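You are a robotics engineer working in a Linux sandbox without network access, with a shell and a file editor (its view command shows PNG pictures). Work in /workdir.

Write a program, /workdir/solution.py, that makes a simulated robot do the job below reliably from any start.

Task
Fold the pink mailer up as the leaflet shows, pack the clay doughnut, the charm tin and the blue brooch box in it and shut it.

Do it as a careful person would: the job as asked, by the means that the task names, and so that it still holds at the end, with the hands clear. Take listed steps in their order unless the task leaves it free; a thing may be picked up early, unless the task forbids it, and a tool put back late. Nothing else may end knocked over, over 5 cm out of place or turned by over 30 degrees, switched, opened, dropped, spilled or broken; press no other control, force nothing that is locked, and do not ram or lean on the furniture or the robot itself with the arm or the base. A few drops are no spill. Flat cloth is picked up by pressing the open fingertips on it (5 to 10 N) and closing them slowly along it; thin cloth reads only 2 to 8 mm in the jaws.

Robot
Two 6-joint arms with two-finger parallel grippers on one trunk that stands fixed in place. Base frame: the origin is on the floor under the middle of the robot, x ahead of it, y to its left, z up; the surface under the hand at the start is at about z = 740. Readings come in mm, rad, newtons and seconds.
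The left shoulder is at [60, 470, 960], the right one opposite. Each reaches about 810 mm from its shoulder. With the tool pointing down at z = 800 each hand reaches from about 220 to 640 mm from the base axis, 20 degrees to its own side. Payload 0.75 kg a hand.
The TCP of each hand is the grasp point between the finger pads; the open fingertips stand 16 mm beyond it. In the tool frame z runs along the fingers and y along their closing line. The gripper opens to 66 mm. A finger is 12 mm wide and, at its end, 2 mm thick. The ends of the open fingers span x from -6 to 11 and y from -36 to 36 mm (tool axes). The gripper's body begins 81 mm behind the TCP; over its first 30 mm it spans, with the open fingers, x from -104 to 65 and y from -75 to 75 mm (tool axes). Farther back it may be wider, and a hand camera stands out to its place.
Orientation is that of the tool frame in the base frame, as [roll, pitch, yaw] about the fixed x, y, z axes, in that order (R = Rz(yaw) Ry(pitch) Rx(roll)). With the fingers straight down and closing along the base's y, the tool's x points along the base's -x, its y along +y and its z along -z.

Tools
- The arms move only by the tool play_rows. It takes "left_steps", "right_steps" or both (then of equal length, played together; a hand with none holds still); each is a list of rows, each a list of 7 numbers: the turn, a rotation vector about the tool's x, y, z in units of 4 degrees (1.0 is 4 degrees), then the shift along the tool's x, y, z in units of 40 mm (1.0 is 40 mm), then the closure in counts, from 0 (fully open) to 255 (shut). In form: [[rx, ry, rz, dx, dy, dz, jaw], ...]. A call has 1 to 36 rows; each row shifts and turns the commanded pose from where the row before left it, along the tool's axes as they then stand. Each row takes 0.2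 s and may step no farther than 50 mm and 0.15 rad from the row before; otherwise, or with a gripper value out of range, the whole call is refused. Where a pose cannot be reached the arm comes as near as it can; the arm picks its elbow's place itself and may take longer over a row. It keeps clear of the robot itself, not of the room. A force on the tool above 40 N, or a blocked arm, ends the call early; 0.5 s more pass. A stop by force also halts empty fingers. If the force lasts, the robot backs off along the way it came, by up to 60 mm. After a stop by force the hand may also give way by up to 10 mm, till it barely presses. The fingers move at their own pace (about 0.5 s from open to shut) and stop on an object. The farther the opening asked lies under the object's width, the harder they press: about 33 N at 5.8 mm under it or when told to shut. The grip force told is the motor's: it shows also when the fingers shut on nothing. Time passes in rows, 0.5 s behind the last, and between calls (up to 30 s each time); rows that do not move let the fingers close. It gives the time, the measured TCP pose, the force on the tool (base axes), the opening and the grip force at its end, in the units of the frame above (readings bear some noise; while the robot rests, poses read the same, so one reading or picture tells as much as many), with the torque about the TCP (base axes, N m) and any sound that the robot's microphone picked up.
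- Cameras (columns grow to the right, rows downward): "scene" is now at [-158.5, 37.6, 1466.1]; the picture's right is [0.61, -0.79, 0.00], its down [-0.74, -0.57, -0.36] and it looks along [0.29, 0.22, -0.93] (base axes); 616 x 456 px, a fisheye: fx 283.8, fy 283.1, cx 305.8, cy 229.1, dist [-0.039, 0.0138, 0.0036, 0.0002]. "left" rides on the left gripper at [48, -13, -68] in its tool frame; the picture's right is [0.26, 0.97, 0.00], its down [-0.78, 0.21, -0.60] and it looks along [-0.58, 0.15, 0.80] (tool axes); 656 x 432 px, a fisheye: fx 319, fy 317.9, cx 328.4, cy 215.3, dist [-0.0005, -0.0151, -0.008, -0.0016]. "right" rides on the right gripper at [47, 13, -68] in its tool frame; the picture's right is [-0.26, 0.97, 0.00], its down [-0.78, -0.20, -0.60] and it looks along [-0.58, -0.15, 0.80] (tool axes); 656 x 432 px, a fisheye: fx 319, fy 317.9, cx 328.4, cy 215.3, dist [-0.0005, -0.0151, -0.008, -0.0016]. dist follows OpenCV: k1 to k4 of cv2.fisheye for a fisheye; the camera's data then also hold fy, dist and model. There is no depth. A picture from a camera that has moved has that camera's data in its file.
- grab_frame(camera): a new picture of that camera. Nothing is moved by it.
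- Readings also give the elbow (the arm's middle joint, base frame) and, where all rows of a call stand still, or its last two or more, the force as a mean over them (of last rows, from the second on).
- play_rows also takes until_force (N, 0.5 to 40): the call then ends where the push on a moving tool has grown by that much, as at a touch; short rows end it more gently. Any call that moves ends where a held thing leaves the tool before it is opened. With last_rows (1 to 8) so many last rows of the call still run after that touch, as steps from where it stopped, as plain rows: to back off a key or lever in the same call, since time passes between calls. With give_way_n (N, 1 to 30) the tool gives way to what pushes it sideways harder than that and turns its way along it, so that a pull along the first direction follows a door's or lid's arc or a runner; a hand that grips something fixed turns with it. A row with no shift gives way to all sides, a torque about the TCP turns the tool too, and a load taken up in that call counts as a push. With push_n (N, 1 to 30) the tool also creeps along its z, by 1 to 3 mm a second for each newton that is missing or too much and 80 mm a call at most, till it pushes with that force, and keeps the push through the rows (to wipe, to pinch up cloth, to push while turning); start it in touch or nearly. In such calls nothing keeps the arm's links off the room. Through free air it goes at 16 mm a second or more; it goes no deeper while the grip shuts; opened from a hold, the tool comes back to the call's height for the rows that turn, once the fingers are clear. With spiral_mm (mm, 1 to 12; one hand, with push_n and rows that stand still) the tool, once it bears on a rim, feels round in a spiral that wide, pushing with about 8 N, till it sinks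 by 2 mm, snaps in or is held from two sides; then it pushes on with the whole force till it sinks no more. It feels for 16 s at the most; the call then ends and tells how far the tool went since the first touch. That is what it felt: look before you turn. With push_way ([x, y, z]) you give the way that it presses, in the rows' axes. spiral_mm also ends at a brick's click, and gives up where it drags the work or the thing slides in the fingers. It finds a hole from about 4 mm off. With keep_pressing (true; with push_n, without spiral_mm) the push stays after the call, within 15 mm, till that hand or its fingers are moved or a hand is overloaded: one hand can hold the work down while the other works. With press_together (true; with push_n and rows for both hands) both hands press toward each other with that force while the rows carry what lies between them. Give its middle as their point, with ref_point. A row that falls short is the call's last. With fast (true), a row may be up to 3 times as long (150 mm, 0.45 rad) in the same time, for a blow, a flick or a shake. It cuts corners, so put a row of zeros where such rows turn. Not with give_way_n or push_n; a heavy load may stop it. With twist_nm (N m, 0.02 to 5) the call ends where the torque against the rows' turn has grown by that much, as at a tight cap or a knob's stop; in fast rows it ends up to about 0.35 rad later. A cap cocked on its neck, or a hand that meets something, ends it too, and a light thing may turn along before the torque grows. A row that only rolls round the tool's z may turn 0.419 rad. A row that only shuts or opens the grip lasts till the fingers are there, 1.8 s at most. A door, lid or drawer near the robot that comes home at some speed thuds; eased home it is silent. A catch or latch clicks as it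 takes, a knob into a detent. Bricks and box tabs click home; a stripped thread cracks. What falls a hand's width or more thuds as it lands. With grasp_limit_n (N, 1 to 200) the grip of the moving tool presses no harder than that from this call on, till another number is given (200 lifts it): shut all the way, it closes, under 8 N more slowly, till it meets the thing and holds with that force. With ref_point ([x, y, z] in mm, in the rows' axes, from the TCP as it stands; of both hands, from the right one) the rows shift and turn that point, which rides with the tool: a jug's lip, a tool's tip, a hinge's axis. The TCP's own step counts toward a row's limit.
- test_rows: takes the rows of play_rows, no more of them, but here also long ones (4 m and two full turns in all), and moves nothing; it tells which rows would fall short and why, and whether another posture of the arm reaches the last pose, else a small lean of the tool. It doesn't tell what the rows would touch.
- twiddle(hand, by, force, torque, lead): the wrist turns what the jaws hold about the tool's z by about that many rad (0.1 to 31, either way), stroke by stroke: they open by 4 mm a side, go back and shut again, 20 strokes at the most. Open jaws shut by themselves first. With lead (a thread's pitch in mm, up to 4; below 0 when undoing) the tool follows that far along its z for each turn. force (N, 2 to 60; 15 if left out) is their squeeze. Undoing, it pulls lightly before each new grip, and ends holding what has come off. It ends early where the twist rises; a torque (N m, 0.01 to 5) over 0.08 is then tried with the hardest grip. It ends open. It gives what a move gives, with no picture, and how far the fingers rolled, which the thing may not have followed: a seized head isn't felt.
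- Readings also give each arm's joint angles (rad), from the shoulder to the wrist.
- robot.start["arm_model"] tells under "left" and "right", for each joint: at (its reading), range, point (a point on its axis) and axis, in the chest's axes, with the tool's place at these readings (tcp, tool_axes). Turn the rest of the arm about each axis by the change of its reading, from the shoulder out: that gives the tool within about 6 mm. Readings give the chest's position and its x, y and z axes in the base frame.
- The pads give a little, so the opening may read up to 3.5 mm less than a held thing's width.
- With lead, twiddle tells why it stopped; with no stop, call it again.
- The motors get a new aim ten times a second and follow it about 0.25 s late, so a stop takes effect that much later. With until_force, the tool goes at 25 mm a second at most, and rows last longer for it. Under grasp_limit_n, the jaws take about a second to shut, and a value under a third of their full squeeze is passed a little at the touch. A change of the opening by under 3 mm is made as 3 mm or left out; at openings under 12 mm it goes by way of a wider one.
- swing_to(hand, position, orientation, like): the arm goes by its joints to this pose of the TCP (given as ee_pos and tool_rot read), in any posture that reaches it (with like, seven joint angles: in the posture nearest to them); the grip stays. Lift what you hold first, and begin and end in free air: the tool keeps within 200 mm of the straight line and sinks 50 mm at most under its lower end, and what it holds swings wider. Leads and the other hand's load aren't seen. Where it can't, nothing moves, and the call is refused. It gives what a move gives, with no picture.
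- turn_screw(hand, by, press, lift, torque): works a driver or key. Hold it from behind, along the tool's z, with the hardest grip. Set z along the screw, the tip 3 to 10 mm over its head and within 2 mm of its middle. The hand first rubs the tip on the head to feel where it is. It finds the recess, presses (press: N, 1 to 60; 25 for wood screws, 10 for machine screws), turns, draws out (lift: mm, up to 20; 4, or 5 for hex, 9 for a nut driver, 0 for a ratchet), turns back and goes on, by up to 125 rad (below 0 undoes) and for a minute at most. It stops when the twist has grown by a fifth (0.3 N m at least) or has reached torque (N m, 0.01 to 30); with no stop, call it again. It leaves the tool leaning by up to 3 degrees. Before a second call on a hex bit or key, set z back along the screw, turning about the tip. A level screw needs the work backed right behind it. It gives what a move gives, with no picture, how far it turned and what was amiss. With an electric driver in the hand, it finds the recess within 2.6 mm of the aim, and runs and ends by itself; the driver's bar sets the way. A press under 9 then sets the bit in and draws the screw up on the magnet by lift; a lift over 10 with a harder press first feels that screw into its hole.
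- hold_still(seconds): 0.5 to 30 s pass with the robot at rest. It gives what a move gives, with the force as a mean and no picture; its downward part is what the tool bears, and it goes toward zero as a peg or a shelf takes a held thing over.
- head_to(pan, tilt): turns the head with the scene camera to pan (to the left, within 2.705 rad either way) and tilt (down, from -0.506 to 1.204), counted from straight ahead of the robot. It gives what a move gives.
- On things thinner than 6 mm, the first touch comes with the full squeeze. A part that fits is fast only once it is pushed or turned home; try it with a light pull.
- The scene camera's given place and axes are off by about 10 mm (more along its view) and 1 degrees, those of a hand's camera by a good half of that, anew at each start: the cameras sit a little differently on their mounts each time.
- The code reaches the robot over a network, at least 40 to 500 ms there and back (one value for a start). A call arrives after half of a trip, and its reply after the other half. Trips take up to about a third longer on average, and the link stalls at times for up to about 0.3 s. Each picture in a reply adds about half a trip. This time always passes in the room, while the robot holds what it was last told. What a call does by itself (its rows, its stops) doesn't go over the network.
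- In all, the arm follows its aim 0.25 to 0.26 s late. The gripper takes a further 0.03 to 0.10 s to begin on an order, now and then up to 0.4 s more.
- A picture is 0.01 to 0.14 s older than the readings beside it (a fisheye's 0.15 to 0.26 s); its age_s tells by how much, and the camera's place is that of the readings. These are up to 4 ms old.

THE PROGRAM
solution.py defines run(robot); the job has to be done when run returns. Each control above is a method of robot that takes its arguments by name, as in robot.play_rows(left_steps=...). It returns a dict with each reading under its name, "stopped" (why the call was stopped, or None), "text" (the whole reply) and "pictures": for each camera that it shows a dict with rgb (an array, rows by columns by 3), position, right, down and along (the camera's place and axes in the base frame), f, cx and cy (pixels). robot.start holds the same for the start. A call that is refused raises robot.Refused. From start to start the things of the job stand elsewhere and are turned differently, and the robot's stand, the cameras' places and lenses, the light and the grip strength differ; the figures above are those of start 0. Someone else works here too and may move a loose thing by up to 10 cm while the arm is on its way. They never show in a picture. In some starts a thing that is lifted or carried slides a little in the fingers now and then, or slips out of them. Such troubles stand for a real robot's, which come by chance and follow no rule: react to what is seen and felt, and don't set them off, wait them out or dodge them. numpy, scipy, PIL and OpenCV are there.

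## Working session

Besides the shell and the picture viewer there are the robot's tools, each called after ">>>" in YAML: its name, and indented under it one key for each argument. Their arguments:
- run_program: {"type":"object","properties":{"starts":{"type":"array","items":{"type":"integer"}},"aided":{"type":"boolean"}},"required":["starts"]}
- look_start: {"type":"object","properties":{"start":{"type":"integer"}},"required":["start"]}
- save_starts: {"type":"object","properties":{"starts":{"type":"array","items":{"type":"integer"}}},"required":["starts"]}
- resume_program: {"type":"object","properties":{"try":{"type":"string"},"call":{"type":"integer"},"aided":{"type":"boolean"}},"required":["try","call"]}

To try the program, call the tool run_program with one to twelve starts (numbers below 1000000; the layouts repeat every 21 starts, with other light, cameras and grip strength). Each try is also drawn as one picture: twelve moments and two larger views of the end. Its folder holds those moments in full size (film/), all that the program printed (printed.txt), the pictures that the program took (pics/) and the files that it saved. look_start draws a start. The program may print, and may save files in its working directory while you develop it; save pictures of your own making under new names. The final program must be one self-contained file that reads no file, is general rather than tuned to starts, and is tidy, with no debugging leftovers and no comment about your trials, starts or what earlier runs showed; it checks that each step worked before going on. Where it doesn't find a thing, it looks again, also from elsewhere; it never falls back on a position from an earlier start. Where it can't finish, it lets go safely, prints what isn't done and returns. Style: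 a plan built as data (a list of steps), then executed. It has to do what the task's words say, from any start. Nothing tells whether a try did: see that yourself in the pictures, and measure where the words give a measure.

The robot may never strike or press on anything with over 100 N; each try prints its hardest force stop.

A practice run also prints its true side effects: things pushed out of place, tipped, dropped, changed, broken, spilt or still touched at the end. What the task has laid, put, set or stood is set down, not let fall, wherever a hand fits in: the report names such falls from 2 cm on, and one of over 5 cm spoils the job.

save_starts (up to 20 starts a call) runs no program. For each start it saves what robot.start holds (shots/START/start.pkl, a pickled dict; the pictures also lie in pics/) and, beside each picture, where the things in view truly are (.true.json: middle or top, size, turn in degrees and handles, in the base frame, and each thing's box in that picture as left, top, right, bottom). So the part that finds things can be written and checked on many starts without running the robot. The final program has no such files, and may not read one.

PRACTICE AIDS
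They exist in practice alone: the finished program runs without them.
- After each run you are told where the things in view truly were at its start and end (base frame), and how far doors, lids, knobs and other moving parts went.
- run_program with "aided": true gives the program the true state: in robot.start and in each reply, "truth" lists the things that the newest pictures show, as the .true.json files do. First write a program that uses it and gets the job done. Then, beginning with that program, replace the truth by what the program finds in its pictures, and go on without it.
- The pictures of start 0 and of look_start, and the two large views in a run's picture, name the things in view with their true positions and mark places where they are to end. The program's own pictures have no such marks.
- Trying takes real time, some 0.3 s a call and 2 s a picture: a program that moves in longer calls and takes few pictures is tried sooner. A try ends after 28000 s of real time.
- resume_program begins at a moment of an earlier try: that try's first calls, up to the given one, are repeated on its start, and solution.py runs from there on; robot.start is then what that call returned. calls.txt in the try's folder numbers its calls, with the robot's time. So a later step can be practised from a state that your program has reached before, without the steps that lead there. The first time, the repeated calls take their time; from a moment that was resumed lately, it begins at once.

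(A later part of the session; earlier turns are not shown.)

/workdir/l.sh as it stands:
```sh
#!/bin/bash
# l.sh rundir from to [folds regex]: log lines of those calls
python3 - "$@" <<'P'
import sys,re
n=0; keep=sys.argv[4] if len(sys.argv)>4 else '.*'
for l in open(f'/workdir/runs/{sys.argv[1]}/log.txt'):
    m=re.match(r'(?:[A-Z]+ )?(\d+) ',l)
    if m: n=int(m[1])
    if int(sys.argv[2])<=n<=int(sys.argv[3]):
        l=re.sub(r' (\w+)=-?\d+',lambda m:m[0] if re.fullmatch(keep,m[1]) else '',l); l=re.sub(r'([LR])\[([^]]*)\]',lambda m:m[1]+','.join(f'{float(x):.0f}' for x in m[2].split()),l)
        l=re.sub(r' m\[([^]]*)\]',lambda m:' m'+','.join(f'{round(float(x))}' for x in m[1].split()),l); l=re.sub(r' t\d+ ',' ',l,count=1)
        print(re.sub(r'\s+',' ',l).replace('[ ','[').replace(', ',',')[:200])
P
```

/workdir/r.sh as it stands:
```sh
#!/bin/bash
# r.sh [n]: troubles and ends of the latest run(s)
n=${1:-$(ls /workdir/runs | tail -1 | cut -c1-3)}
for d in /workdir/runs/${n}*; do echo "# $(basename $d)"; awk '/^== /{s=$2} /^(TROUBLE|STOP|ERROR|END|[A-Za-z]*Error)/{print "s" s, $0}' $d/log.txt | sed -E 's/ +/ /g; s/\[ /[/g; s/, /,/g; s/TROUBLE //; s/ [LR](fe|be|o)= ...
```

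```bash
cd /workdir && rm -rf /tmp/src_057 && cp -r src /tmp/src_057 && W=150 ./r.sh
```

```text
# 057_start58
s1 38 pick_up:16 the charm tin has been moved | M[381,203,741]a-1 
s26 END t1095 M[366,58,741]a1 front=89 back=91 lid=92 tuck=88 Lw=94 Lt=92 Li=87 Rw=94 Rt=92 Ri=87 clay do[23,-3,12]t0 charm t[-26,-38,13]t0 blue br[-2
# 057_start64
s26 END t1140 M[368,49,741]a1 front=89 back=91 lid=92 Lw=94 Lt=93 Li=87 Rw=94 Rt=92 Ri=87 clay do[42,-9,12]t0 charm t[-5,-40,13]t0 blue br[-11,28,13]t
# 057_start66
s9 STOP inject moved9
s9 260 press_floor:7 the mailer has been moved | M[395,44,741]a9 front=79 back=70 Lt=1 Rfe=-1
s26 END t1250 M[357,53,741]a0 front=89 back=91 lid=92 Lw=94 Lt=93 Li=86 Rw=92 Rt=91 Ri=88 clay do[32,-8,12]t0 charm t[-12,-40,13]t0 blue br[-22,26,13]
# 057_start67
s17 STOP inject openR
s26 END t977 M[372,60,741]a2 front=89 back=91 lid=92 tuck=88 Lw=94 Lt=93 Li=86 Rt=93 Ri=87 clay do[32,-2,12]t0 charm t[-15,-33,13]t0 blue br[-17,34,13
# 057_start68
s1 58 pick_up:16 the charm tin has been moved | M[332,218,741]a-21 
s23 STOP inject swap
s26 END t1178 M[357,54,741]a0 front=89 back=91 lid=92 Lw=95 Lt=91 Li=88 Rt=90 Ri=90 clay do[28,8,12]t0 charm t[-21,35,13]t0 blue br[-12,-29,13]t0 real
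# 057_start69
s26 STOP inject release
s26 557 pinch_tuck:5 injected | M[349,56,741]a2 front=90 back=92 lid=56 tuck=116 Lw=93 Lt=93 Li=86 Rw=93 Rt=92
s26 END t1048 M[366,61,741]a7 front=89 lid=92 tuck=88 Lw=93 Lt=93 Li=86 Rt=94 Ri=85 clay do[19,9,12]t0 charm t[-29,-33,13]t0 blue br[-31,41,13]t0 real
# 057_start70
s1 38 pick_up:16 the clay doughnut has been moved | M[321,183,741]a-3 
s26 STOP inject outside
s26 539 pinch_tuck:5 injected | M[359,57,741]a3 front=90 back=91 lid=70 tuck=103 Lw=92 Lt=93 Li=86 Rw=89 Rt=93
s26 573 pinch_tuck:21 the fingers have slipped off the tuck flap | M[357,58,741]a8 front=90 back=90 lid=53 tuck=83 Lw=92 Lt=93 Li=86 Rw=89 Rt=94
s26 607 pinch_tuck:21 the fingers have slipped off the tuck flap | M[381,55,741]a8 front=90 back=90 lid=52 tuck=82 Lw=92 Lt=93 Li=86 Rw=89 Rt=94
s26 645 pinch_tuck:21 the fingers have slipped off the tuck flap | M[416,46,741]a9 front=90 back=90 lid=53 tuck=81 Lw=92 Lt=93 Li=86 Rw=89 Rt=94
s26 END t1348 M[417,46,741]a9 lid=36 tuck=68 Lw=92 Lt=93 Li=86 Rw=89 Rt=94 clay do[25,-1,12]t0 charm t[-28,-45,13]t0 blue br[-24,42,13]t0 real 1832 cp
# 057_start71
s1 68 look_closely:6 the charm tin is not where it was | M[352,174,741]a5 
s15 STOP inject moved15
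s16 349 pinch_wall:10 the mailer has been moved | M[400,44,741]a10 front=89 back=88 Lt=86 Li=93 Rfe=86 Rw=1
s24 502 look_closely:6 the charm tin is not where it was | M[376,50,741]a2 front=90 lid=1 tuck=58 Lw=92 Lt=88 Li=91 Rw=93 Rt=92 Ri=87
s26 STOP inject moved26
s26 582 pinch_tuck:4 the mailer has been moved | M[396,1,741]a10 front=90 lid=1 tuck=58 Lw=92 Lt=87 Rw=93 Rt=92 Ri=87
s26 END t1148 M[365,55,741]a0 front=89 lid=91 Lw=92 Lt=87 Li=92 Rt=92 Ri=87 clay do[34,-4,12]t0 charm t[-16,-32,13]t0 blue br[-13,31,13]t0 real 1576 c
# 057_start72
s26 END t1126 M[361,53,741]a1 front=89 back=91 lid=92 Lw=91 Lt=92 Li=87 Rt=92 Ri=87 clay do[32,-7,12]t0 charm t[-15,-39,13]t0 blue br[-17,29,13]t0 rea
# 057_start73
s24 490 pick_up:16 the charm tin has been moved | M[369,50,741]a0 front=90 back=90 lid=1 tuck=58 Lw=94 Lt=92 Li=87 Rw=90 Rt=90 Ri=89
s26 END t998 M[368,61,741]a1 front=89 lid=92 Lw=94 Lt=92 Li=87 Rw=90 Rt=90 Ri=89 clay do[31,1,12]t0 charm t[-19,-33,13]t0 blue br[-22,32,13]t0 real 14
# 057_start74
s1 38 pick_up:16 the charm tin has been moved | M[360,47,741]a30 
s26 END t1106 M[370,52,741]a1 front=89 lid=91 tuck=88 Lw=94 Lt=85 Li=94 Rt=92 Ri=87 clay do[32,-5,12]t0 charm t[-12,-36,13]t0 blue br[-17,27,13]t0 rea
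# 057_start75
s26 END t955 M[364,52,741]a1 front=89 back=91 lid=92 tuck=88 Lw=94 Lt=93 Li=87 Rt=92 Ri=87 clay do[22,-6,12]t0 charm t[-21,-38,13]t0 blue br[-23,27,13
```

```bash
cd /workdir && ./l.sh 057_start70 556 574 'lid|tuck'; ./l.sh 057_start69 576 598 'lid|tuck' | grep -v "let_go\|stand_by"; ./l.sh 057_start71 62 69 none;  ./l.sh 057_start71 497 503 none; grep "FIND.*charm" runs/057_start71/log.txt | cut -c1-130 | sed -n '8,24p'
```

```text
556 pinch_tuck:3 L-33,1,178 m0,1,-1 F[-4 5 0] w55.8 M[336,62,741]a8 lid=36 tuck=68 
LOOK 557 pinch_tuck:4 lr 769/885~1.0 err [1.9 -5.7 -0.3] 
559 bear_on_wall:2 R1,-170,131 m1,0,1 F[-6 -2 2] w39.6 M[336,62,741]a8 lid=36 tuck=68 
560 bear_on_wall:3 R-38,-82,67 m0,1,1 F[-4 -3 3] w13.8 M[336,62,741]a8 lid=36 tuck=68 
561 bear_on_wall:5 R-34,-79,59 m4,4,5 F[-3 -2 16] w13.8 M[336,60,742]a8 lid=36 tuck=68 
562 pinch_tuck:10 L-19,0,154 m0,0,-1 F[-1 -1 3] w55.8 M[336,60,742]a8 lid=36 tuck=68 
563 pinch_tuck:12 L-9,5,114 m7,6,-4 F[-3 -1 4] w46.8 M[337,60,741]a8 lid=43 tuck=110 
564 pinch_tuck:16 L-17,4,110 m0,4,-4 F[-4 8 2] w37.2 M[337,60,742]a7 lid=46 tuck=110 
565 let_go:6 R-39,-83,100 m-1,0,1 F[4 4 -5] w13.8 M[339,59,741]a8 lid=46 tuck=105 
566 let_go:9 R-54,-183,129 m-1,0,0 F[4 4 -4] w13.8 M[341,59,741]a8 lid=47 tuck=101 
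567 stand_by:2 R-29,-216,141 m1,-1,1 F[0 0 -4] w65.7 M[343,59,741]a8 lid=48 tuck=97 
568 watch_lid:2 R-54,-201,114 m1,-1,-1 F[1 1 3] w65.7 M[346,59,741]a8 lid=50 tuck=90 
LOOK 569 pinch_tuck:20 lr 691/755~1.0 err [1.2 -5.4 -0.4] 
571 pinch_tuck:16 L-21,2,110 m-4,1,-4 F[-4 6 2] w34.2 M[357,58,741]a8 lid=53 tuck=84 
LOOK 572 pinch_tuck:20 lr 702/808~0.9 err [0.7 -8.1 -0.6] 
TROUBLE 573 pinch_tuck:21 the fingers have slipped off the tuck flap | M[357,58,741]a8 lid=53 tuck=83 
574 withdraw:8 L-28,4,112 m-2,0,-1 F[-3 5 -1] w50.4 M[360,58,741]a8 lid=49 tuck=77 
577 bear_on_wall:2 R2,-170,132 m2,0,2 F[-3 0 2] w39.8 M[336,66,741]a4 lid=28 tuck=69 
578 bear_on_wall:3 R-38,-82,67 m0,0,1 F[-2 -4 3] w13.8 M[336,66,741]a4 lid=28 tuck=69 
579 bear_on_wall:5 R-34,-80,60 m4,3,6 F[-1 -2 15] w13.8 M[335,64,742]a5 lid=28 tuck=69 
580 pinch_tuck:10 L-4,0,164 m1,0,1 F[-4 4 -1] w55.9 M[335,64,742]a5 lid=28 tuck=69 
581 pinch_tuck:12 L-0,4,125 m7,5,-3 F[-2 -2 4] w46.5 M[336,64,741]a5 lid=34 tuck=110 
582 pinch_tuck:16 L-10,2,119 m-2,2,-4 F[-4 5 2] w37.4 M[336,64,741]a5 lid=37 tuck=110 
586 watch_lid:2 R-55,-200,114 m0,0,-1 F[1 0 3] w65.5 M[340,63,742]a5 lid=39 tuck=102 
LOOK 587 pinch_tuck:20 lr 722/790~0.9 err [6.3 -3.8 -0.5] 
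589 pinch_tuck:16 L-12,2,120 m-5,1,-4 F[-5 6 2] w32.5 M[342,61,741]a6 lid=41 tuck=107 
LOOK 590 pinch_tuck:20 lr 722/786~0.9 err [6.5 -4. -0.6] 
592 pinch_tuck:16 L-11,2,120 m-4,1,-4 F[-4 5 3] w30.2 M[345,60,741]a6 lid=41 tuck=110 
LOOK 593 pinch_tuck:20 lr 721/785~0.9 err [6.3 -4.2 -0.5] 
595 pinch_tuck:16 L-11,2,120 m-4,1,-4 F[-1 1 0] w25.5 M[347,58,741]a7 lid=42 tuck=117 stopped in row 2 (left hand): the held thing left the tool; the commanded pose is now the measured one 
596 send:7 M[348,59,741]a7 lid=42 tuck=117 
597 send:7 M[348,59,741]a7 lid=42 tuck=117 
LOOK 598 pinch_tuck:20 lr 707/773~0.9 err [6. -4.1 -0.6] 
62 pick_up:19 R124,-227,40 m-1,-2,0 F[11 11 -4] w42.8 HELD( 0.5 3.7 -3.6) M[352,174,741]a5 
63 set_aside:8 R97,-634,39 m-1,0,0 F[7 1 -4] w42.8 HELD(-0.8 -0.3 -2.3) M[352,174,741]a5 
64 set_down:1 R97,-635,16 m-1,-1,-1 F[1 0 2] w42.8 HELD(-0.4 -0.2 -2.4) M[352,174,741]a5 
65 set_down:3 R97,-636,7 m-1,-1,0 F[-2 0 7] w42.8 HELD(-0.2 -0.8 -3.1) M[352,174,741]a5 
66 set_down:6 R95,-635,3 m-3,-1,-4 F[-1 -1 4] w51.8 M[352,174,741]a5 
67 set_aside:11 R88,-640,107 m1,0,1 F[1 0 -5] w65.9 M[352,174,741]a5 
FIND 68 look_closely:4 charm t c3.0 true [498.0,-451.0,750.0] -136.0 0 
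TROUBLE 68 look_closely:6 the charm tin is not where it was | M[352,174,741]a5 
69 withdraw:8 L-66,241,256 m1,1,3 F[-1 0 2] w66.1 M[352,174,741]a5 
497 bring:17 R-21,-1,84 m0,-1,0 F[5 12 -3] w48.4 M[376,50,741]a2 
498 look_inside:3 R-63,-1,92 m-1,-1,0 F[3 12 -4] w48.4 M[376,50,741]a2 
FIND 499 look_inside:6 clay do c2.0 true [405.0,51.0,752.0] 85.0 0 [-4.3 -2.4] -85 0.82; 
500 pack:20 R-45,-190,100 m0,0,0 F[3 7 -3] w48.4 M[376,50,741]a2 
== 24 pack the charm tin (call 500,t927) M[376,50,741]a2 
501 pick_up:8 R110,-502,106 m1,0,0 F[-8 -1 0] w66.1 M[376,50,741]a2 
FIND 502 look_closely:4 charm t c3.0 true [498.0,-451.0,750.0] -136.0 0 
TROUBLE 502 look_closely:6 the charm tin is not where it was | M[376,50,741]a2 
503 withdraw:8 L-103,352,256 m-1,2,0 F[-3 1 -3] w66.1 M[376,50,741]a2 
FIND 82 search:2 charm t c4.0 true [498.0, -451.0, 750.0] -136.0 0 [-6. -1.] -44 0.64;
FIND 502 look_closely:4 charm t c3.0 true [498.0, -451.0, 750.0] -136.0 0
FIND 515 look_inside:6 charm t c2.0 true [498.0, -451.0, 750.0] -136.0 0
FIND 519 search:2 charm t c4.0 true [498.0, -451.0, 750.0] -136.0 0 [-6. -1.] -44 0.64;
FIND 521 look_closely:4 charm t c3.0 true [498.0, -451.0, 750.0] -136.0 0 [0. 2.] -44 0.73;
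FIND 521 look_closely:5 charm t c1.5 true [498.0, -451.0, 750.0] -136.0 0 [0.  0.5] -44 0.75;
FIND 523 look_closely:4 charm t c3.0 true [498.0, -451.0, 750.0] -136.0 0 [0.  0.5] -44 0.49;
FIND 523 look_closely:5 charm t c1.5 true [498.0, -451.0, 750.0] -136.0 0 [0.  0.5] -44 0.61;
FIND 538 look_inside:6 charm t c2.0 true [358.0, 19.0, 753.0] 1.0 0 [-5.1 -1.8] -1 0.62;
FIND 559 look_inside:6 charm t c2.0 true [358.0, 19.0, 753.0] 1.0 0 [-5.2  0.8] -1 0.64;
```

```bash
cd /workdir && cat src/c_xsearch.py; python3 dev/pics.py /tmp/a.png 2 1 057_start71:68,502 057_start70:572,573
```

```text
# ---------------------------------------------------------------- searching the table

WHOLE_TABLE = (60, -560), (820, 640)
FAR = 630       # the leaflet stands beyond this, and its drawings look a little like the things


def plan_view(picture, eye, area, height, cell):
    """The picture laid onto the level plane at that height, each cell's place, and which cells are lit."""
    x, y = np.meshgrid(*(np.arange(low, high, cell) for low, high in zip(*area)), indexing="ij")
    places = np.stack([x, y, np.full(x.shape, TABLE + height)], -1)
    rgb = picture.sample(picture.project(eye, places))
    return rgb, places, (rgb.max(-1) > 0.55 * np.percentile(rgb.max(-1), 85)) & ~behind_deck(eye[:3, 3], places)


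def shadow(points, eye, height):
    """Where points seem to lie on the level plane at that height."""
    rays = points - eye[:3, 3]
    return (eye[:3, 3] + rays * (TABLE + height - eye[2, 3]) / rays[:, 2:])[:, :2]


def stencil(outlines, cell, half):
    shape = np.zeros((2 * half + 1,) * 2, np.uint8)
    for outline in outlines:
        cv2.fillPoly(shape, [np.round(16 * (outline[:, ::-1] / cell + half)).astype(np.int32)], 1, shift=4)
    return shape


def mean_under(evidence, shape):
    return cv2.filter2D(evidence.astype(np.float32), -1, shape / max(shape.sum(), 1), borderType=cv2.BORDER_CONSTANT)


def search_mailer(picture, eye, folds, headings, cell=4.0):
    """Match the mailer's shape, at all places and these angles, to the pink parts of a picture."""
    rgb, places, lit = plan_view(picture, eye, WHOLE_TABLE, CARD, cell)
    pink = pinkness(rgb)
    evidence = np.clip((pink - np.median(pink[lit]) - 0.08) / 0.05, -1, 1) * (lit | (pink > 0.2))
    best, found = 0.35, None
    for degrees in headings:
        frames = Mailer(on_table(370, 0, degrees), folds).frames
        outlines = [shadow(carry(frame, np.insert(panel[3], 2, CARD, 1)), eye, CARD) - (370, 0)
                    for frame, panel in zip(frames, PANELS.values())]
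        shape = stencil(outlines, cell, int(300 / cell))
        score = mean_under(evidence, shape) - 0.2 * mean_under(evidence, cv2.dilate(shape, np.ones((7, 7))) - shape)
        if score.max() > best:
            best, found = score.max(), on_table(*places.reshape(-1, 3)[score.argmax(), :2], degrees)
    return found


def circles(*radii_and_heights):
    angles = np.arange(0, 360, 15)
    return np.concatenate([np.c_[r * cos(angles), r * sin(angles), np.full(24, z)] for r, z in radii_and_heights])


def colours(rgb, lit, cell):
    """How brown, white and blue each cell is, from 0 to 1, told by how it differs from the table's wood."""
    logs = np.log(rgb + 4)
    tints = np.stack([logs[..., 0] - logs[..., 1], logs[..., 2] - logs[..., 1], logs[..., 1], logs.max(-1)])
    wood = lit & (pinkness(rgb) < 0.1)
    red, blue, light, brightest = tints - np.median(tints[:, wood | ~wood.any()], axis=1)[:, None, None]

    def least(*shares):
        return np.clip(np.min(shares, axis=0), 0, 1) * (brightest > -1.4)

    icing = least((red - 0.07) / 0.13, (0.3 * red + 0.04 - blue) / 0.08)
    dough = least((-blue - 0.06) / 0.09, (red + 0.08) / 0.05)
    white = least((blue - 0.03) / 0.08, (light + 0.4) / 0.2, (0.14 - red) / 0.08, (red + 0.27) / 0.08)
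    azure = least((-red - 0.12) / 0.15, (blue - 0.15) / 0.15)
    glare = least(white, 3 * ndimage.grey_closing(azure, int(30 / cell)) - 0.5)
    return {"brown": np.maximum(icing, dough), "white": white - glare, "blue": least(azure + glare)}


class Thing:
    """Something to be packed: its colour, the points that bound that colour, its length and its width."""

    def __init__(self, name, colour, points, length, width):
        self.name, self.colour, self.points, self.length, self.width = name, colour, points, length, width
        self.headings = range(0, 180, 5) if length > width else [0]

    def grips(self):
        """The turns at which the jaws can close on it, each with the width between them."""
        if self.length > self.width:
            return [(0, self.width), (180, self.width), (90, self.length), (270, self.length)]
        return [(degrees, self.width) for degrees in range(0, 360, 15)]

    def search(self, picture, eye, area, cell, least=0.45):
        """Places in that area which look like this thing, the likeliest first."""
        height = self.points[:, 2].mean()
        rgb, places, lit = plan_view(picture, eye, area, height, cell)
        evidence = colours(rgb, lit, cell)[self.colour]
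        middle, half = np.mean(area, axis=0), int(55 / cell)
        sector = (np.arctan2(*np.mgrid[-half:half + 1, -half:half + 1]) * 3 / np.pi // 1) % 6
        scores = []
        for degrees in self.headings:
            outline = shadow(carry(on_table(*middle, degrees), self.points), eye, height) - middle
            shape = stencil([cv2.convexHull(outline.astype(np.float32))[:, 0]], cell, half)
            ring = (ndimage.distance_transform_edt(1 - shape) < 1 + 8 / cell) - shape
            contrasts = np.sort([mean_under(evidence, shape * (sector == n)) - mean_under(evidence, ring * (sector == n))
                                 for n in range(6)], axis=0)
            scores.append(np.minimum(contrasts.mean(0), 2 * contrasts[:2].mean(0)) - mean_under(evidence, 1 - shape - ring))
        score = np.max(scores, axis=0) - 0.17 * (places[..., 0] > FAR)
        peaks = np.argwhere((score > least) & (score == ndimage.maximum_filter(score, half)))
        self.scores = sorted((score[tuple(peak)] for peak in peaks), reverse=True)
        return [on_table(*places[i, j, :2], self.headings[np.argmax([s[i, j] for s in scores])])
                for i, j in sorted(peaks, key=lambda peak: -score[tuple(peak)])]


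DOUGHNUT = Thing("clay doughnut", "brown", circles((17.5, 4), (19.7, 9), (17.5, 15)), 40, 40)
TIN = Thing("charm tin", "white", circles((21, 20)), 44, 44)
BROOCH_BOX = Thing("blue brooch box", "blue",
                   np.array([(x, y, z) for x in (-24, 24) for y in (-18, 18) for z in (0, 20)]), 48, 36)
THINGS = DOUGHNUT, TIN, BROOCH_BOX
```

View /tmp/a.png

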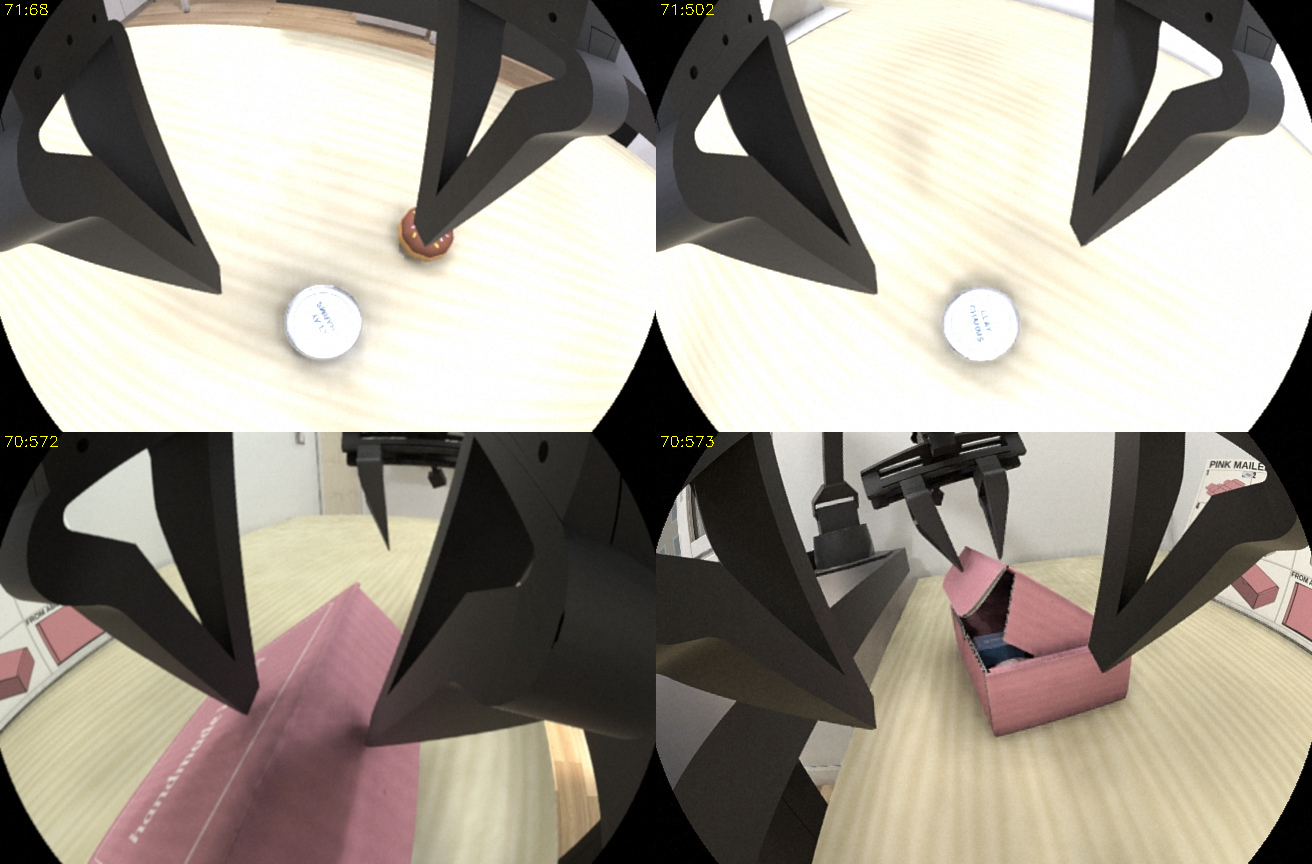

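```bash
cd /workdir && wc -l src/*.py && cat src/c_xsearch.py
```

```text
  153 src/a_geom.py
   86 src/b_model.py
  120 src/c_vision.py
  141 src/c_watch.py
  113 src/c_xsearch.py
  285 src/d_rig.py
  214 src/e_job.py
  383 src/f_prepare.py
  598 src/g_fold.py
   58 src/h_plan.py
 2151 total
# ---------------------------------------------------------------- searching the table

WHOLE_TABLE = (60, -560), (820, 640)
FAR = 630       # the leaflet stands beyond this, and its drawings look a little like the things


def plan_view(picture, eye, area, height, cell):
    """The picture laid onto the level plane at that height, each cell's place, and which cells are lit."""
    x, y = np.meshgrid(*(np.arange(low, high, cell) for low, high in zip(*area)), indexing="ij")
    places = np.stack([x, y, np.full(x.shape, TABLE + height)], -1)
    rgb = picture.sample(picture.project(eye, places))
    return rgb, places, (rgb.max(-1) > 0.55 * np.percentile(rgb.max(-1), 85)) & ~behind_deck(eye[:3, 3], places)


def shadow(points, eye, height):
    """Where points seem to lie on the level plane at that height."""
    rays = points - eye[:3, 3]
    return (eye[:3, 3] + rays * (TABLE + height - eye[2, 3]) / rays[:, 2:])[:, :2]


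def stencil(outlines, cell, half):
    shape = np.zeros((2 * half + 1,) * 2, np.uint8)
    for outline in outlines:
        cv2.fillPoly(shape, [np.round(16 * (outline[:, ::-1] / cell + half)).astype(np.int32)], 1, shift=4)
    return shape


def mean_under(evidence, shape):
    return cv2.filter2D(evidence.astype(np.float32), -1, shape / max(shape.sum(), 1), borderType=cv2.BORDER_CONSTANT)


def search_mailer(picture, eye, folds, headings, cell=4.0):
    """Match the mailer's shape, at all places and these angles, to the pink parts of a picture."""
    rgb, places, lit = plan_view(picture, eye, WHOLE_TABLE, CARD, cell)
    pink = pinkness(rgb)
    evidence = np.clip((pink - np.median(pink[lit]) - 0.08) / 0.05, -1, 1) * (lit | (pink > 0.2))
    best, found = 0.35, None
    for degrees in headings:
        frames = Mailer(on_table(370, 0, degrees), folds).frames
        outlines = [shadow(carry(frame, np.insert(panel[3], 2, CARD, 1)), eye, CARD) - (370, 0)
                    for frame, panel in zip(frames, PANELS.values())]
        shape = stencil(outlines, cell, int(300 / cell))
        score = mean_under(evidence, shape) - 0.2 * mean_under(evidence, cv2.dilate(shape, np.ones((7, 7))) - shape)
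        if score.max() > best:
            best, found = score.max(), on_table(*places.reshape(-1, 3)[score.argmax(), :2], degrees)
    return found


def circles(*radii_and_heights):
    angles = np.arange(0, 360, 15)
    return np.concatenate([np.c_[r * cos(angles), r * sin(angles), np.full(24, z)] for r, z in radii_and_heights])


def colours(rgb, lit, cell):
    """How brown, white and blue each cell is, from 0 to 1, told by how it differs from the table's wood."""
    logs = np.log(rgb + 4)
    tints = np.stack([logs[..., 0] - logs[..., 1], logs[..., 2] - logs[..., 1], logs[..., 1], logs.max(-1)])
    wood = lit & (pinkness(rgb) < 0.1)
    red, blue, light, brightest = tints - np.median(tints[:, wood | ~wood.any()], axis=1)[:, None, None]

    def least(*shares):
        return np.clip(np.min(shares, axis=0), 0, 1) * (brightest > -1.4)

    icing = least((red - 0.07) / 0.13, (0.3 * red + 0.04 - blue) / 0.08)
    dough = least((-blue - 0.06) / 0.09, (red + 0.08) / 0.05)
    white = least((blue - 0.03) / 0.08, (light + 0.4) / 0.2, (0.14 - red) / 0.08, (red + 0.27) / 0.08)
    azure = least((-red - 0.12) / 0.15, (blue - 0.15) / 0.15)
    glare = least(white, 3 * ndimage.grey_closing(azure, int(30 / cell)) - 0.5)
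    return {"brown": np.maximum(icing, dough), "white": white - glare, "blue": least(azure + glare)}


class Thing:
    """Something to be packed: its colour, the points that bound that colour, its length and its width."""

    def __init__(self, name, colour, points, length, width):
        self.name, self.colour, self.points, self.length, self.width = name, colour, points, length, width
        self.headings = range(0, 180, 5) if length > width else [0]

    def grips(self):
        """The turns at which the jaws can close on it, each with the width between them."""
        if self.length > self.width:
            return [(0, self.width), (180, self.width), (90, self.length), (270, self.length)]
        return [(degrees, self.width) for degrees in range(0, 360, 15)]

    def search(self, picture, eye, area, cell, least=0.45):
        """Places in that area which look like this thing, the likeliest first."""
        height = self.points[:, 2].mean()
        rgb, places, lit = plan_view(picture, eye, area, height, cell)
        evidence = colours(rgb, lit, cell)[self.colour]
        middle, half = np.mean(area, axis=0), int(55 / cell)
        sector = (np.arctan2(*np.mgrid[-half:half + 1, -half:half + 1]) * 3 / np.pi // 1) % 6
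        scores = []
        for degrees in self.headings:
            outline = shadow(carry(on_table(*middle, degrees), self.points), eye, height) - middle
            shape = stencil([cv2.convexHull(outline.astype(np.float32))[:, 0]], cell, half)
            ring = (ndimage.distance_transform_edt(1 - shape) < 1 + 8 / cell) - shape
            contrasts = np.sort([mean_under(evidence, shape * (sector == n)) - mean_under(evidence, ring * (sector == n))
                                 for n in range(6)], axis=0)
            scores.append(np.minimum(contrasts.mean(0), 2 * contrasts[:2].mean(0)) - mean_under(evidence, 1 - shape - ring))
        score = np.max(scores, axis=0) - 0.17 * (places[..., 0] > FAR)
        peaks = np.argwhere((score > least) & (score == ndimage.maximum_filter(score, half)))
        self.scores = sorted((score[tuple(peak)] for peak in peaks), reverse=True)
        return [on_table(*places[i, j, :2], self.headings[np.argmax([s[i, j] for s in scores])])
                for i, j in sorted(peaks, key=lambda peak: -score[tuple(peak)])]


DOUGHNUT = Thing("clay doughnut", "brown", circles((17.5, 4), (19.7, 9), (17.5, 15)), 40, 40)
TIN = Thing("charm tin", "white", circles((21, 20)), 44, 44)
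BROOCH_BOX = Thing("blue brooch box", "blue",
                   np.array([(x, y, z) for x in (-24, 24) for y in (-18, 18) for z in (0, 20)]), 48, 36)
THINGS = DOUGHNUT, TIN, BROOCH_BOX
```

```bash
cd /workdir && cat build.py && cat dev/items.py && ls dev && ls
```

```text
"""build.py final | build.py [until] [rundir:step ...] [patch.py]: dev solution = src/*.py + harness (optionally resuming at steps)."""
import sys,glob,pickle,base64,zlib
s=''.join(open(f).read() for f in sorted(glob.glob('/workdir/src/*.py'))); M=[]; until=99; patch=''
if sys.argv[1:]==['final']:
    s=''.join(l for l in s.splitlines(True) if not l.strip().startswith(('self.support =','self.last =','self.scores =')))
    open('/workdir/solution.py','w').write(s); sys.exit()
for a in sys.argv[1:]:
    if '@' in a:
        d,i,n=a.replace('@',':').split(':'); n=int(n); rep=[r[3] for r in pickle.load(open(f'/workdir/runs/{d}/rec.pkl','rb')) if r[0]<n and 'left_ee_pos' in r[3]][-1]
        M.append((n-1,pickle.load(open(f'/workdir/runs/{d}/looks.pkl','rb'))[n],(*rep['left_ee_pos'],*rep['right_ee_pos']),{'relook':0},int(i))); print(d,'resume at call',n-1)
    elif ':' in a: d,i=a.split(':'); M.append(pickle.load(open(f'/workdir/runs/{d}/marks.pkl','rb'))[int(i)]); print(d,'resume at call',M[-1][0])
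    elif a.endswith('.py'): patch+=open(a).read()
    else: until=int(a)
st=base64.b64encode(zlib.compress(pickle.dumps(M))).decode() if M else None
lib=s+patch+open('/workdir/dev/dbg.py').read()
open('/workdir/dev/lib.py','w').write(lib+'STATE=None; UNTIL=99\n')
open('/workdir/solution.py','w').write(lib+f'STATE={st!r}; UNTIL={until}\n')
compile(open('/workdir/solution.py').read(),'s','exec')
"""items.py rundir from to: true places of the things in the true mailer frame, whenever they change"""
import sys; exec(open('/workdir/dev/lib.py').read())
R=pickle.load(open(f'/workdir/runs/{sys.argv[1]}/rec.pkl','rb')); last=None
for n,name,kw,rep in R:
    if int(sys.argv[2])<=n<=int(sys.argv[3]):
        T={t['name']:t for t in rep.get('truth') or []}
        if 'pink mailer' not in T: continue
        m=T['pink mailer']; P=on_table(*m['centre'][:2],m['yaw']+90)
        s=' '.join(f"{k[:7]}{[int(round(v)) for v in carry(inverse(P),np.array(t['centre']))]}" for k,t in sorted(T.items()) if 'mailer' not in k)
        if s!=last and s: print(n,m['centre'],m['tilt'],s)
        last=s
_script.py
an1.py
an10.py
an11.py
an12.py
an13.py
an14.py
an15.py
an16.py
an2.py
an3.py
an4.py
an5.py
an6.py
an7.py
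an8.py
an9.py
avg.png
base0.py
best.py
cal.pkl
cal2.pkl
cam.py
cams.pkl
d2.py
d3.py
dbg.py
dry.py
e1.py
e2.py
e3.py
e4.py
ed.py
edges.py
faults.py
h1.py
h2.py
h3.py
h4.py
h5.py
h6.py
items.py
jumps.py
kin0.py
kin1.py
lib.py
lib0.py
look.py
pic.py
pics.py
plot.py
q1.py
q2.py
q3.py
q4.py
q5.py
q6.py
q7.py
q8.py
q9.py
rolls.py
s1.py
s10.py
s11.py
s12.py
s13.py
s14.py
s15.py
s16.py
s17.py
s18.py
s19.py
s2.py
s20.py
s21.py
s22.py
s23.py
s24.py
s3.py
s4.py
s5.py
s6.py
s7.py
s8.py
s9.py
slips.py
sum1.py
t0.py
t1.py
t2.py
t3.py
tests.pkl
v1.py
w0.py
w1.py
w2.py
w3.py
w4.py
build.py
dev
l.sh
mont.py
old
pics
r.sh
runs
shots
solution.py
src
start0
tl.py
```

```bash
cd /workdir && for f in dev/t0.py dev/t1.py dev/t2.py dev/t3.py; do echo "== $f"; cat $f; done
```

```text
== dev/t0.py
"""collect recorded thing searches -> /tmp/things.pkl : (dir,call,cam,data,eye,name,truth,where)"""
import sys,glob,pickle,re,os
D=[]
for d in sorted(glob.glob('/workdir/runs/*')):
    if int(os.path.basename(d)[:3])<47 or not os.path.exists(d+'/rec.pkl'): continue
    R={r[0]:r for r in pickle.load(open(d+'/rec.pkl','rb'))}; seen=set()
    for l in open(d+'/log.txt'):
        m=re.match(r'FIND (\d+) (\w+):\d+ (.{7}) ',l)
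        if m and (m[1],m[3]) not in seen:
            seen.add((m[1],m[3])); n,_,kw,rep=R[int(m[1])]
            T={t['name']:t for t in rep.get('truth') or []}; t=[v for k,v in T.items() if k[:7]==m[3]]
            mm=re.search(r'true \[([^]]*)\] (\S+) (\S+)',l); t=t[0] if t else dict(centre=[float(v) for v in mm[1].split(',')],yaw=float(mm[2]),tilt=float(mm[3]),stale=1)
            D.append((os.path.basename(d),n,kw['camera'],rep['pictures'][kw['camera']],kw['eye'],m[3],t,m[2]))
pickle.dump(D,open('/tmp/things.pkl','wb')); print(len(D))
== dev/t1.py
import sys; sys.path.insert(0,'/workdir/dev')
from lib import *
D=pickle.load(open('/tmp/things.pkl','rb')); last=None
for d,n,cam,data,eye,name,t,wh in D:
    if name!='charm t': continue
    dist=np.linalg.norm(eye[:3,3]-t['centre']); k=(d,cam,dist<170)
    if k==last or (d,cam,dist<170) in globals().setdefault('S',set()): continue
    S.add(k)
    p=Picture({**data,'rgb':cv2.imdecode(data['rgb'],1)}); c=np.array(t['centre'][:2])
    F=TIN.search(p,eye,(c-90,c+90),1.5)
    if F and np.linalg.norm(F[0][:2,3]-c)<20: c=F[0][:2,3]
    rgb,pl,lit=plan_view(p,eye,(c-120,c+120),20,2.0); L=np.log(rgb+4); T=np.stack([L[...,0]-L[...,1],L[...,2]-L[...,1],L[...,1]]); wood=lit&(pinkness(rgb)<0.1); W=np.median(T[:,wood],1); T=T-W[:,None,None]
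    r=np.linalg.norm(pl[...,:2]-c,axis=-1); f=lambda m:' '.join(f'{v:5.2f}' for v in np.median(T[:,m],1))
    print(d[9:],n,cam[0],f'{dist:.0f}','wood',' '.join(f'{v:5.2f}' for v in W[:2]),'| top',f(r<15),'| ring',f((r>28)&(r<36)),'| sd blue %.3f'%(1.48*np.median(abs(T[1][wood]))))
== dev/t2.py
"""evaluate Thing.search on recorded views and on the start pictures"""
import sys; sys.path.insert(0,'/workdir/dev'); sys.path.insert(0,'/workdir')
src=open('/workdir/dev/lib.py').read().replace('score > 0.42','score > 0.2').replace('score > least','score > 0.2').replace('score > 0.5)','score > 0.2)'); exec(src)
import json,collections
D=pickle.load(open('/tmp/things.pkl','rb')); only=sys.argv[1:] 
for s in range(21):
    st=pickle.load(open(f'/workdir/shots/{s}/start.pkl','rb')); import tl
    T=tl.truth(s)
    for th in THINGS:
        if th.name in T: p=st['pictures']['scene']; D.append((f'000_shot_{s}',0,'scene',p,Picture(p).told,th.name[:7],T[th.name],'shot'))
R=collections.defaultdict(list)
for d,n,cam,data,eye,name,t,wh in D:
    th=next(x for x in THINGS if x.name[:7]==name)
    if only and name[:2] not in only: continue
    p=Picture({**data,'rgb':cv2.imdecode(data['rgb'],1)} if np.ndim(data['rgb'])<3 else data); c=np.array(t['centre'][:2])
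    F=th.search(p,eye,*((WITHIN_REACH,4.0) if wh in('locate','search','shot') else ((c-140,c+160),3.0)))
    e=[np.linalg.norm(f[:2,3]-c) for f in F]; lim=45 if wh=='shot' else 22
    true=max([s for s,x in zip(th.scores,e) if x<lim],default=0); false=max([(s,*f[:2,3]) for s,x,f in zip(th.scores,e,F) if x>=lim],default=(0,0,0))
    R[name,wh[:5],cam[0]=='s'].append((true,false,d[9:],n))
for k,v in sorted(R.items()):
    print(k,len(v),'med %.2f'%np.median([x[0] for x in v]),'| low',*[f'{x[0]:.2f}@{x[2]}:{x[3]}' for x in sorted(v)[:4]],'| false',*[f'{x[1][0]:.2f}@{x[2]}:{x[3]}({x[1][1]:.0f},{x[1][2]:.0f})' for x in sorted(v,key=lambda x:-x[1][0])[:2]])
== dev/t3.py
"""show evidence of one recorded search: t3.py dir:call:name ..."""
import sys; sys.path.insert(0,'/workdir/dev'); sys.path.insert(0,'/workdir')
exec(open('/workdir/dev/lib.py').read().replace('score > least','score > 0.1'))
D=pickle.load(open('/tmp/things.pkl','rb')); rows=[]
for a in sys.argv[1:]:
    d0,n0,nm=a.split(':')
    d,n,cam,data,eye,name,t,wh=next(x for x in D if x[0]==d0 and x[1]==int(n0) and x[5][:2]==nm)
    th=next(x for x in THINGS if x.name[:7]==name); p=Picture({**data,'rgb':cv2.imdecode(data['rgb'],1)}); c=np.array(t['centre'][:2])
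    area=(c-150,c+150); F=th.search(p,eye,area,3.0); print(a,[(f[:2,3]-c,round(float(s),2)) for f,s in zip(F[:2],th.scores)])
    rgb,pl,lit=plan_view(p,eye,area,th.points[:,2].mean(),1.0); ev=colours(rgb,lit,1.0)[th.colour]
    rows.append(np.vstack([rgb,np.dstack([ev*255]*3)]))
cv2.imwrite('/tmp/a.png',np.hstack(rows)[...,::-1].clip(0,255).astype(np.uint8))
```

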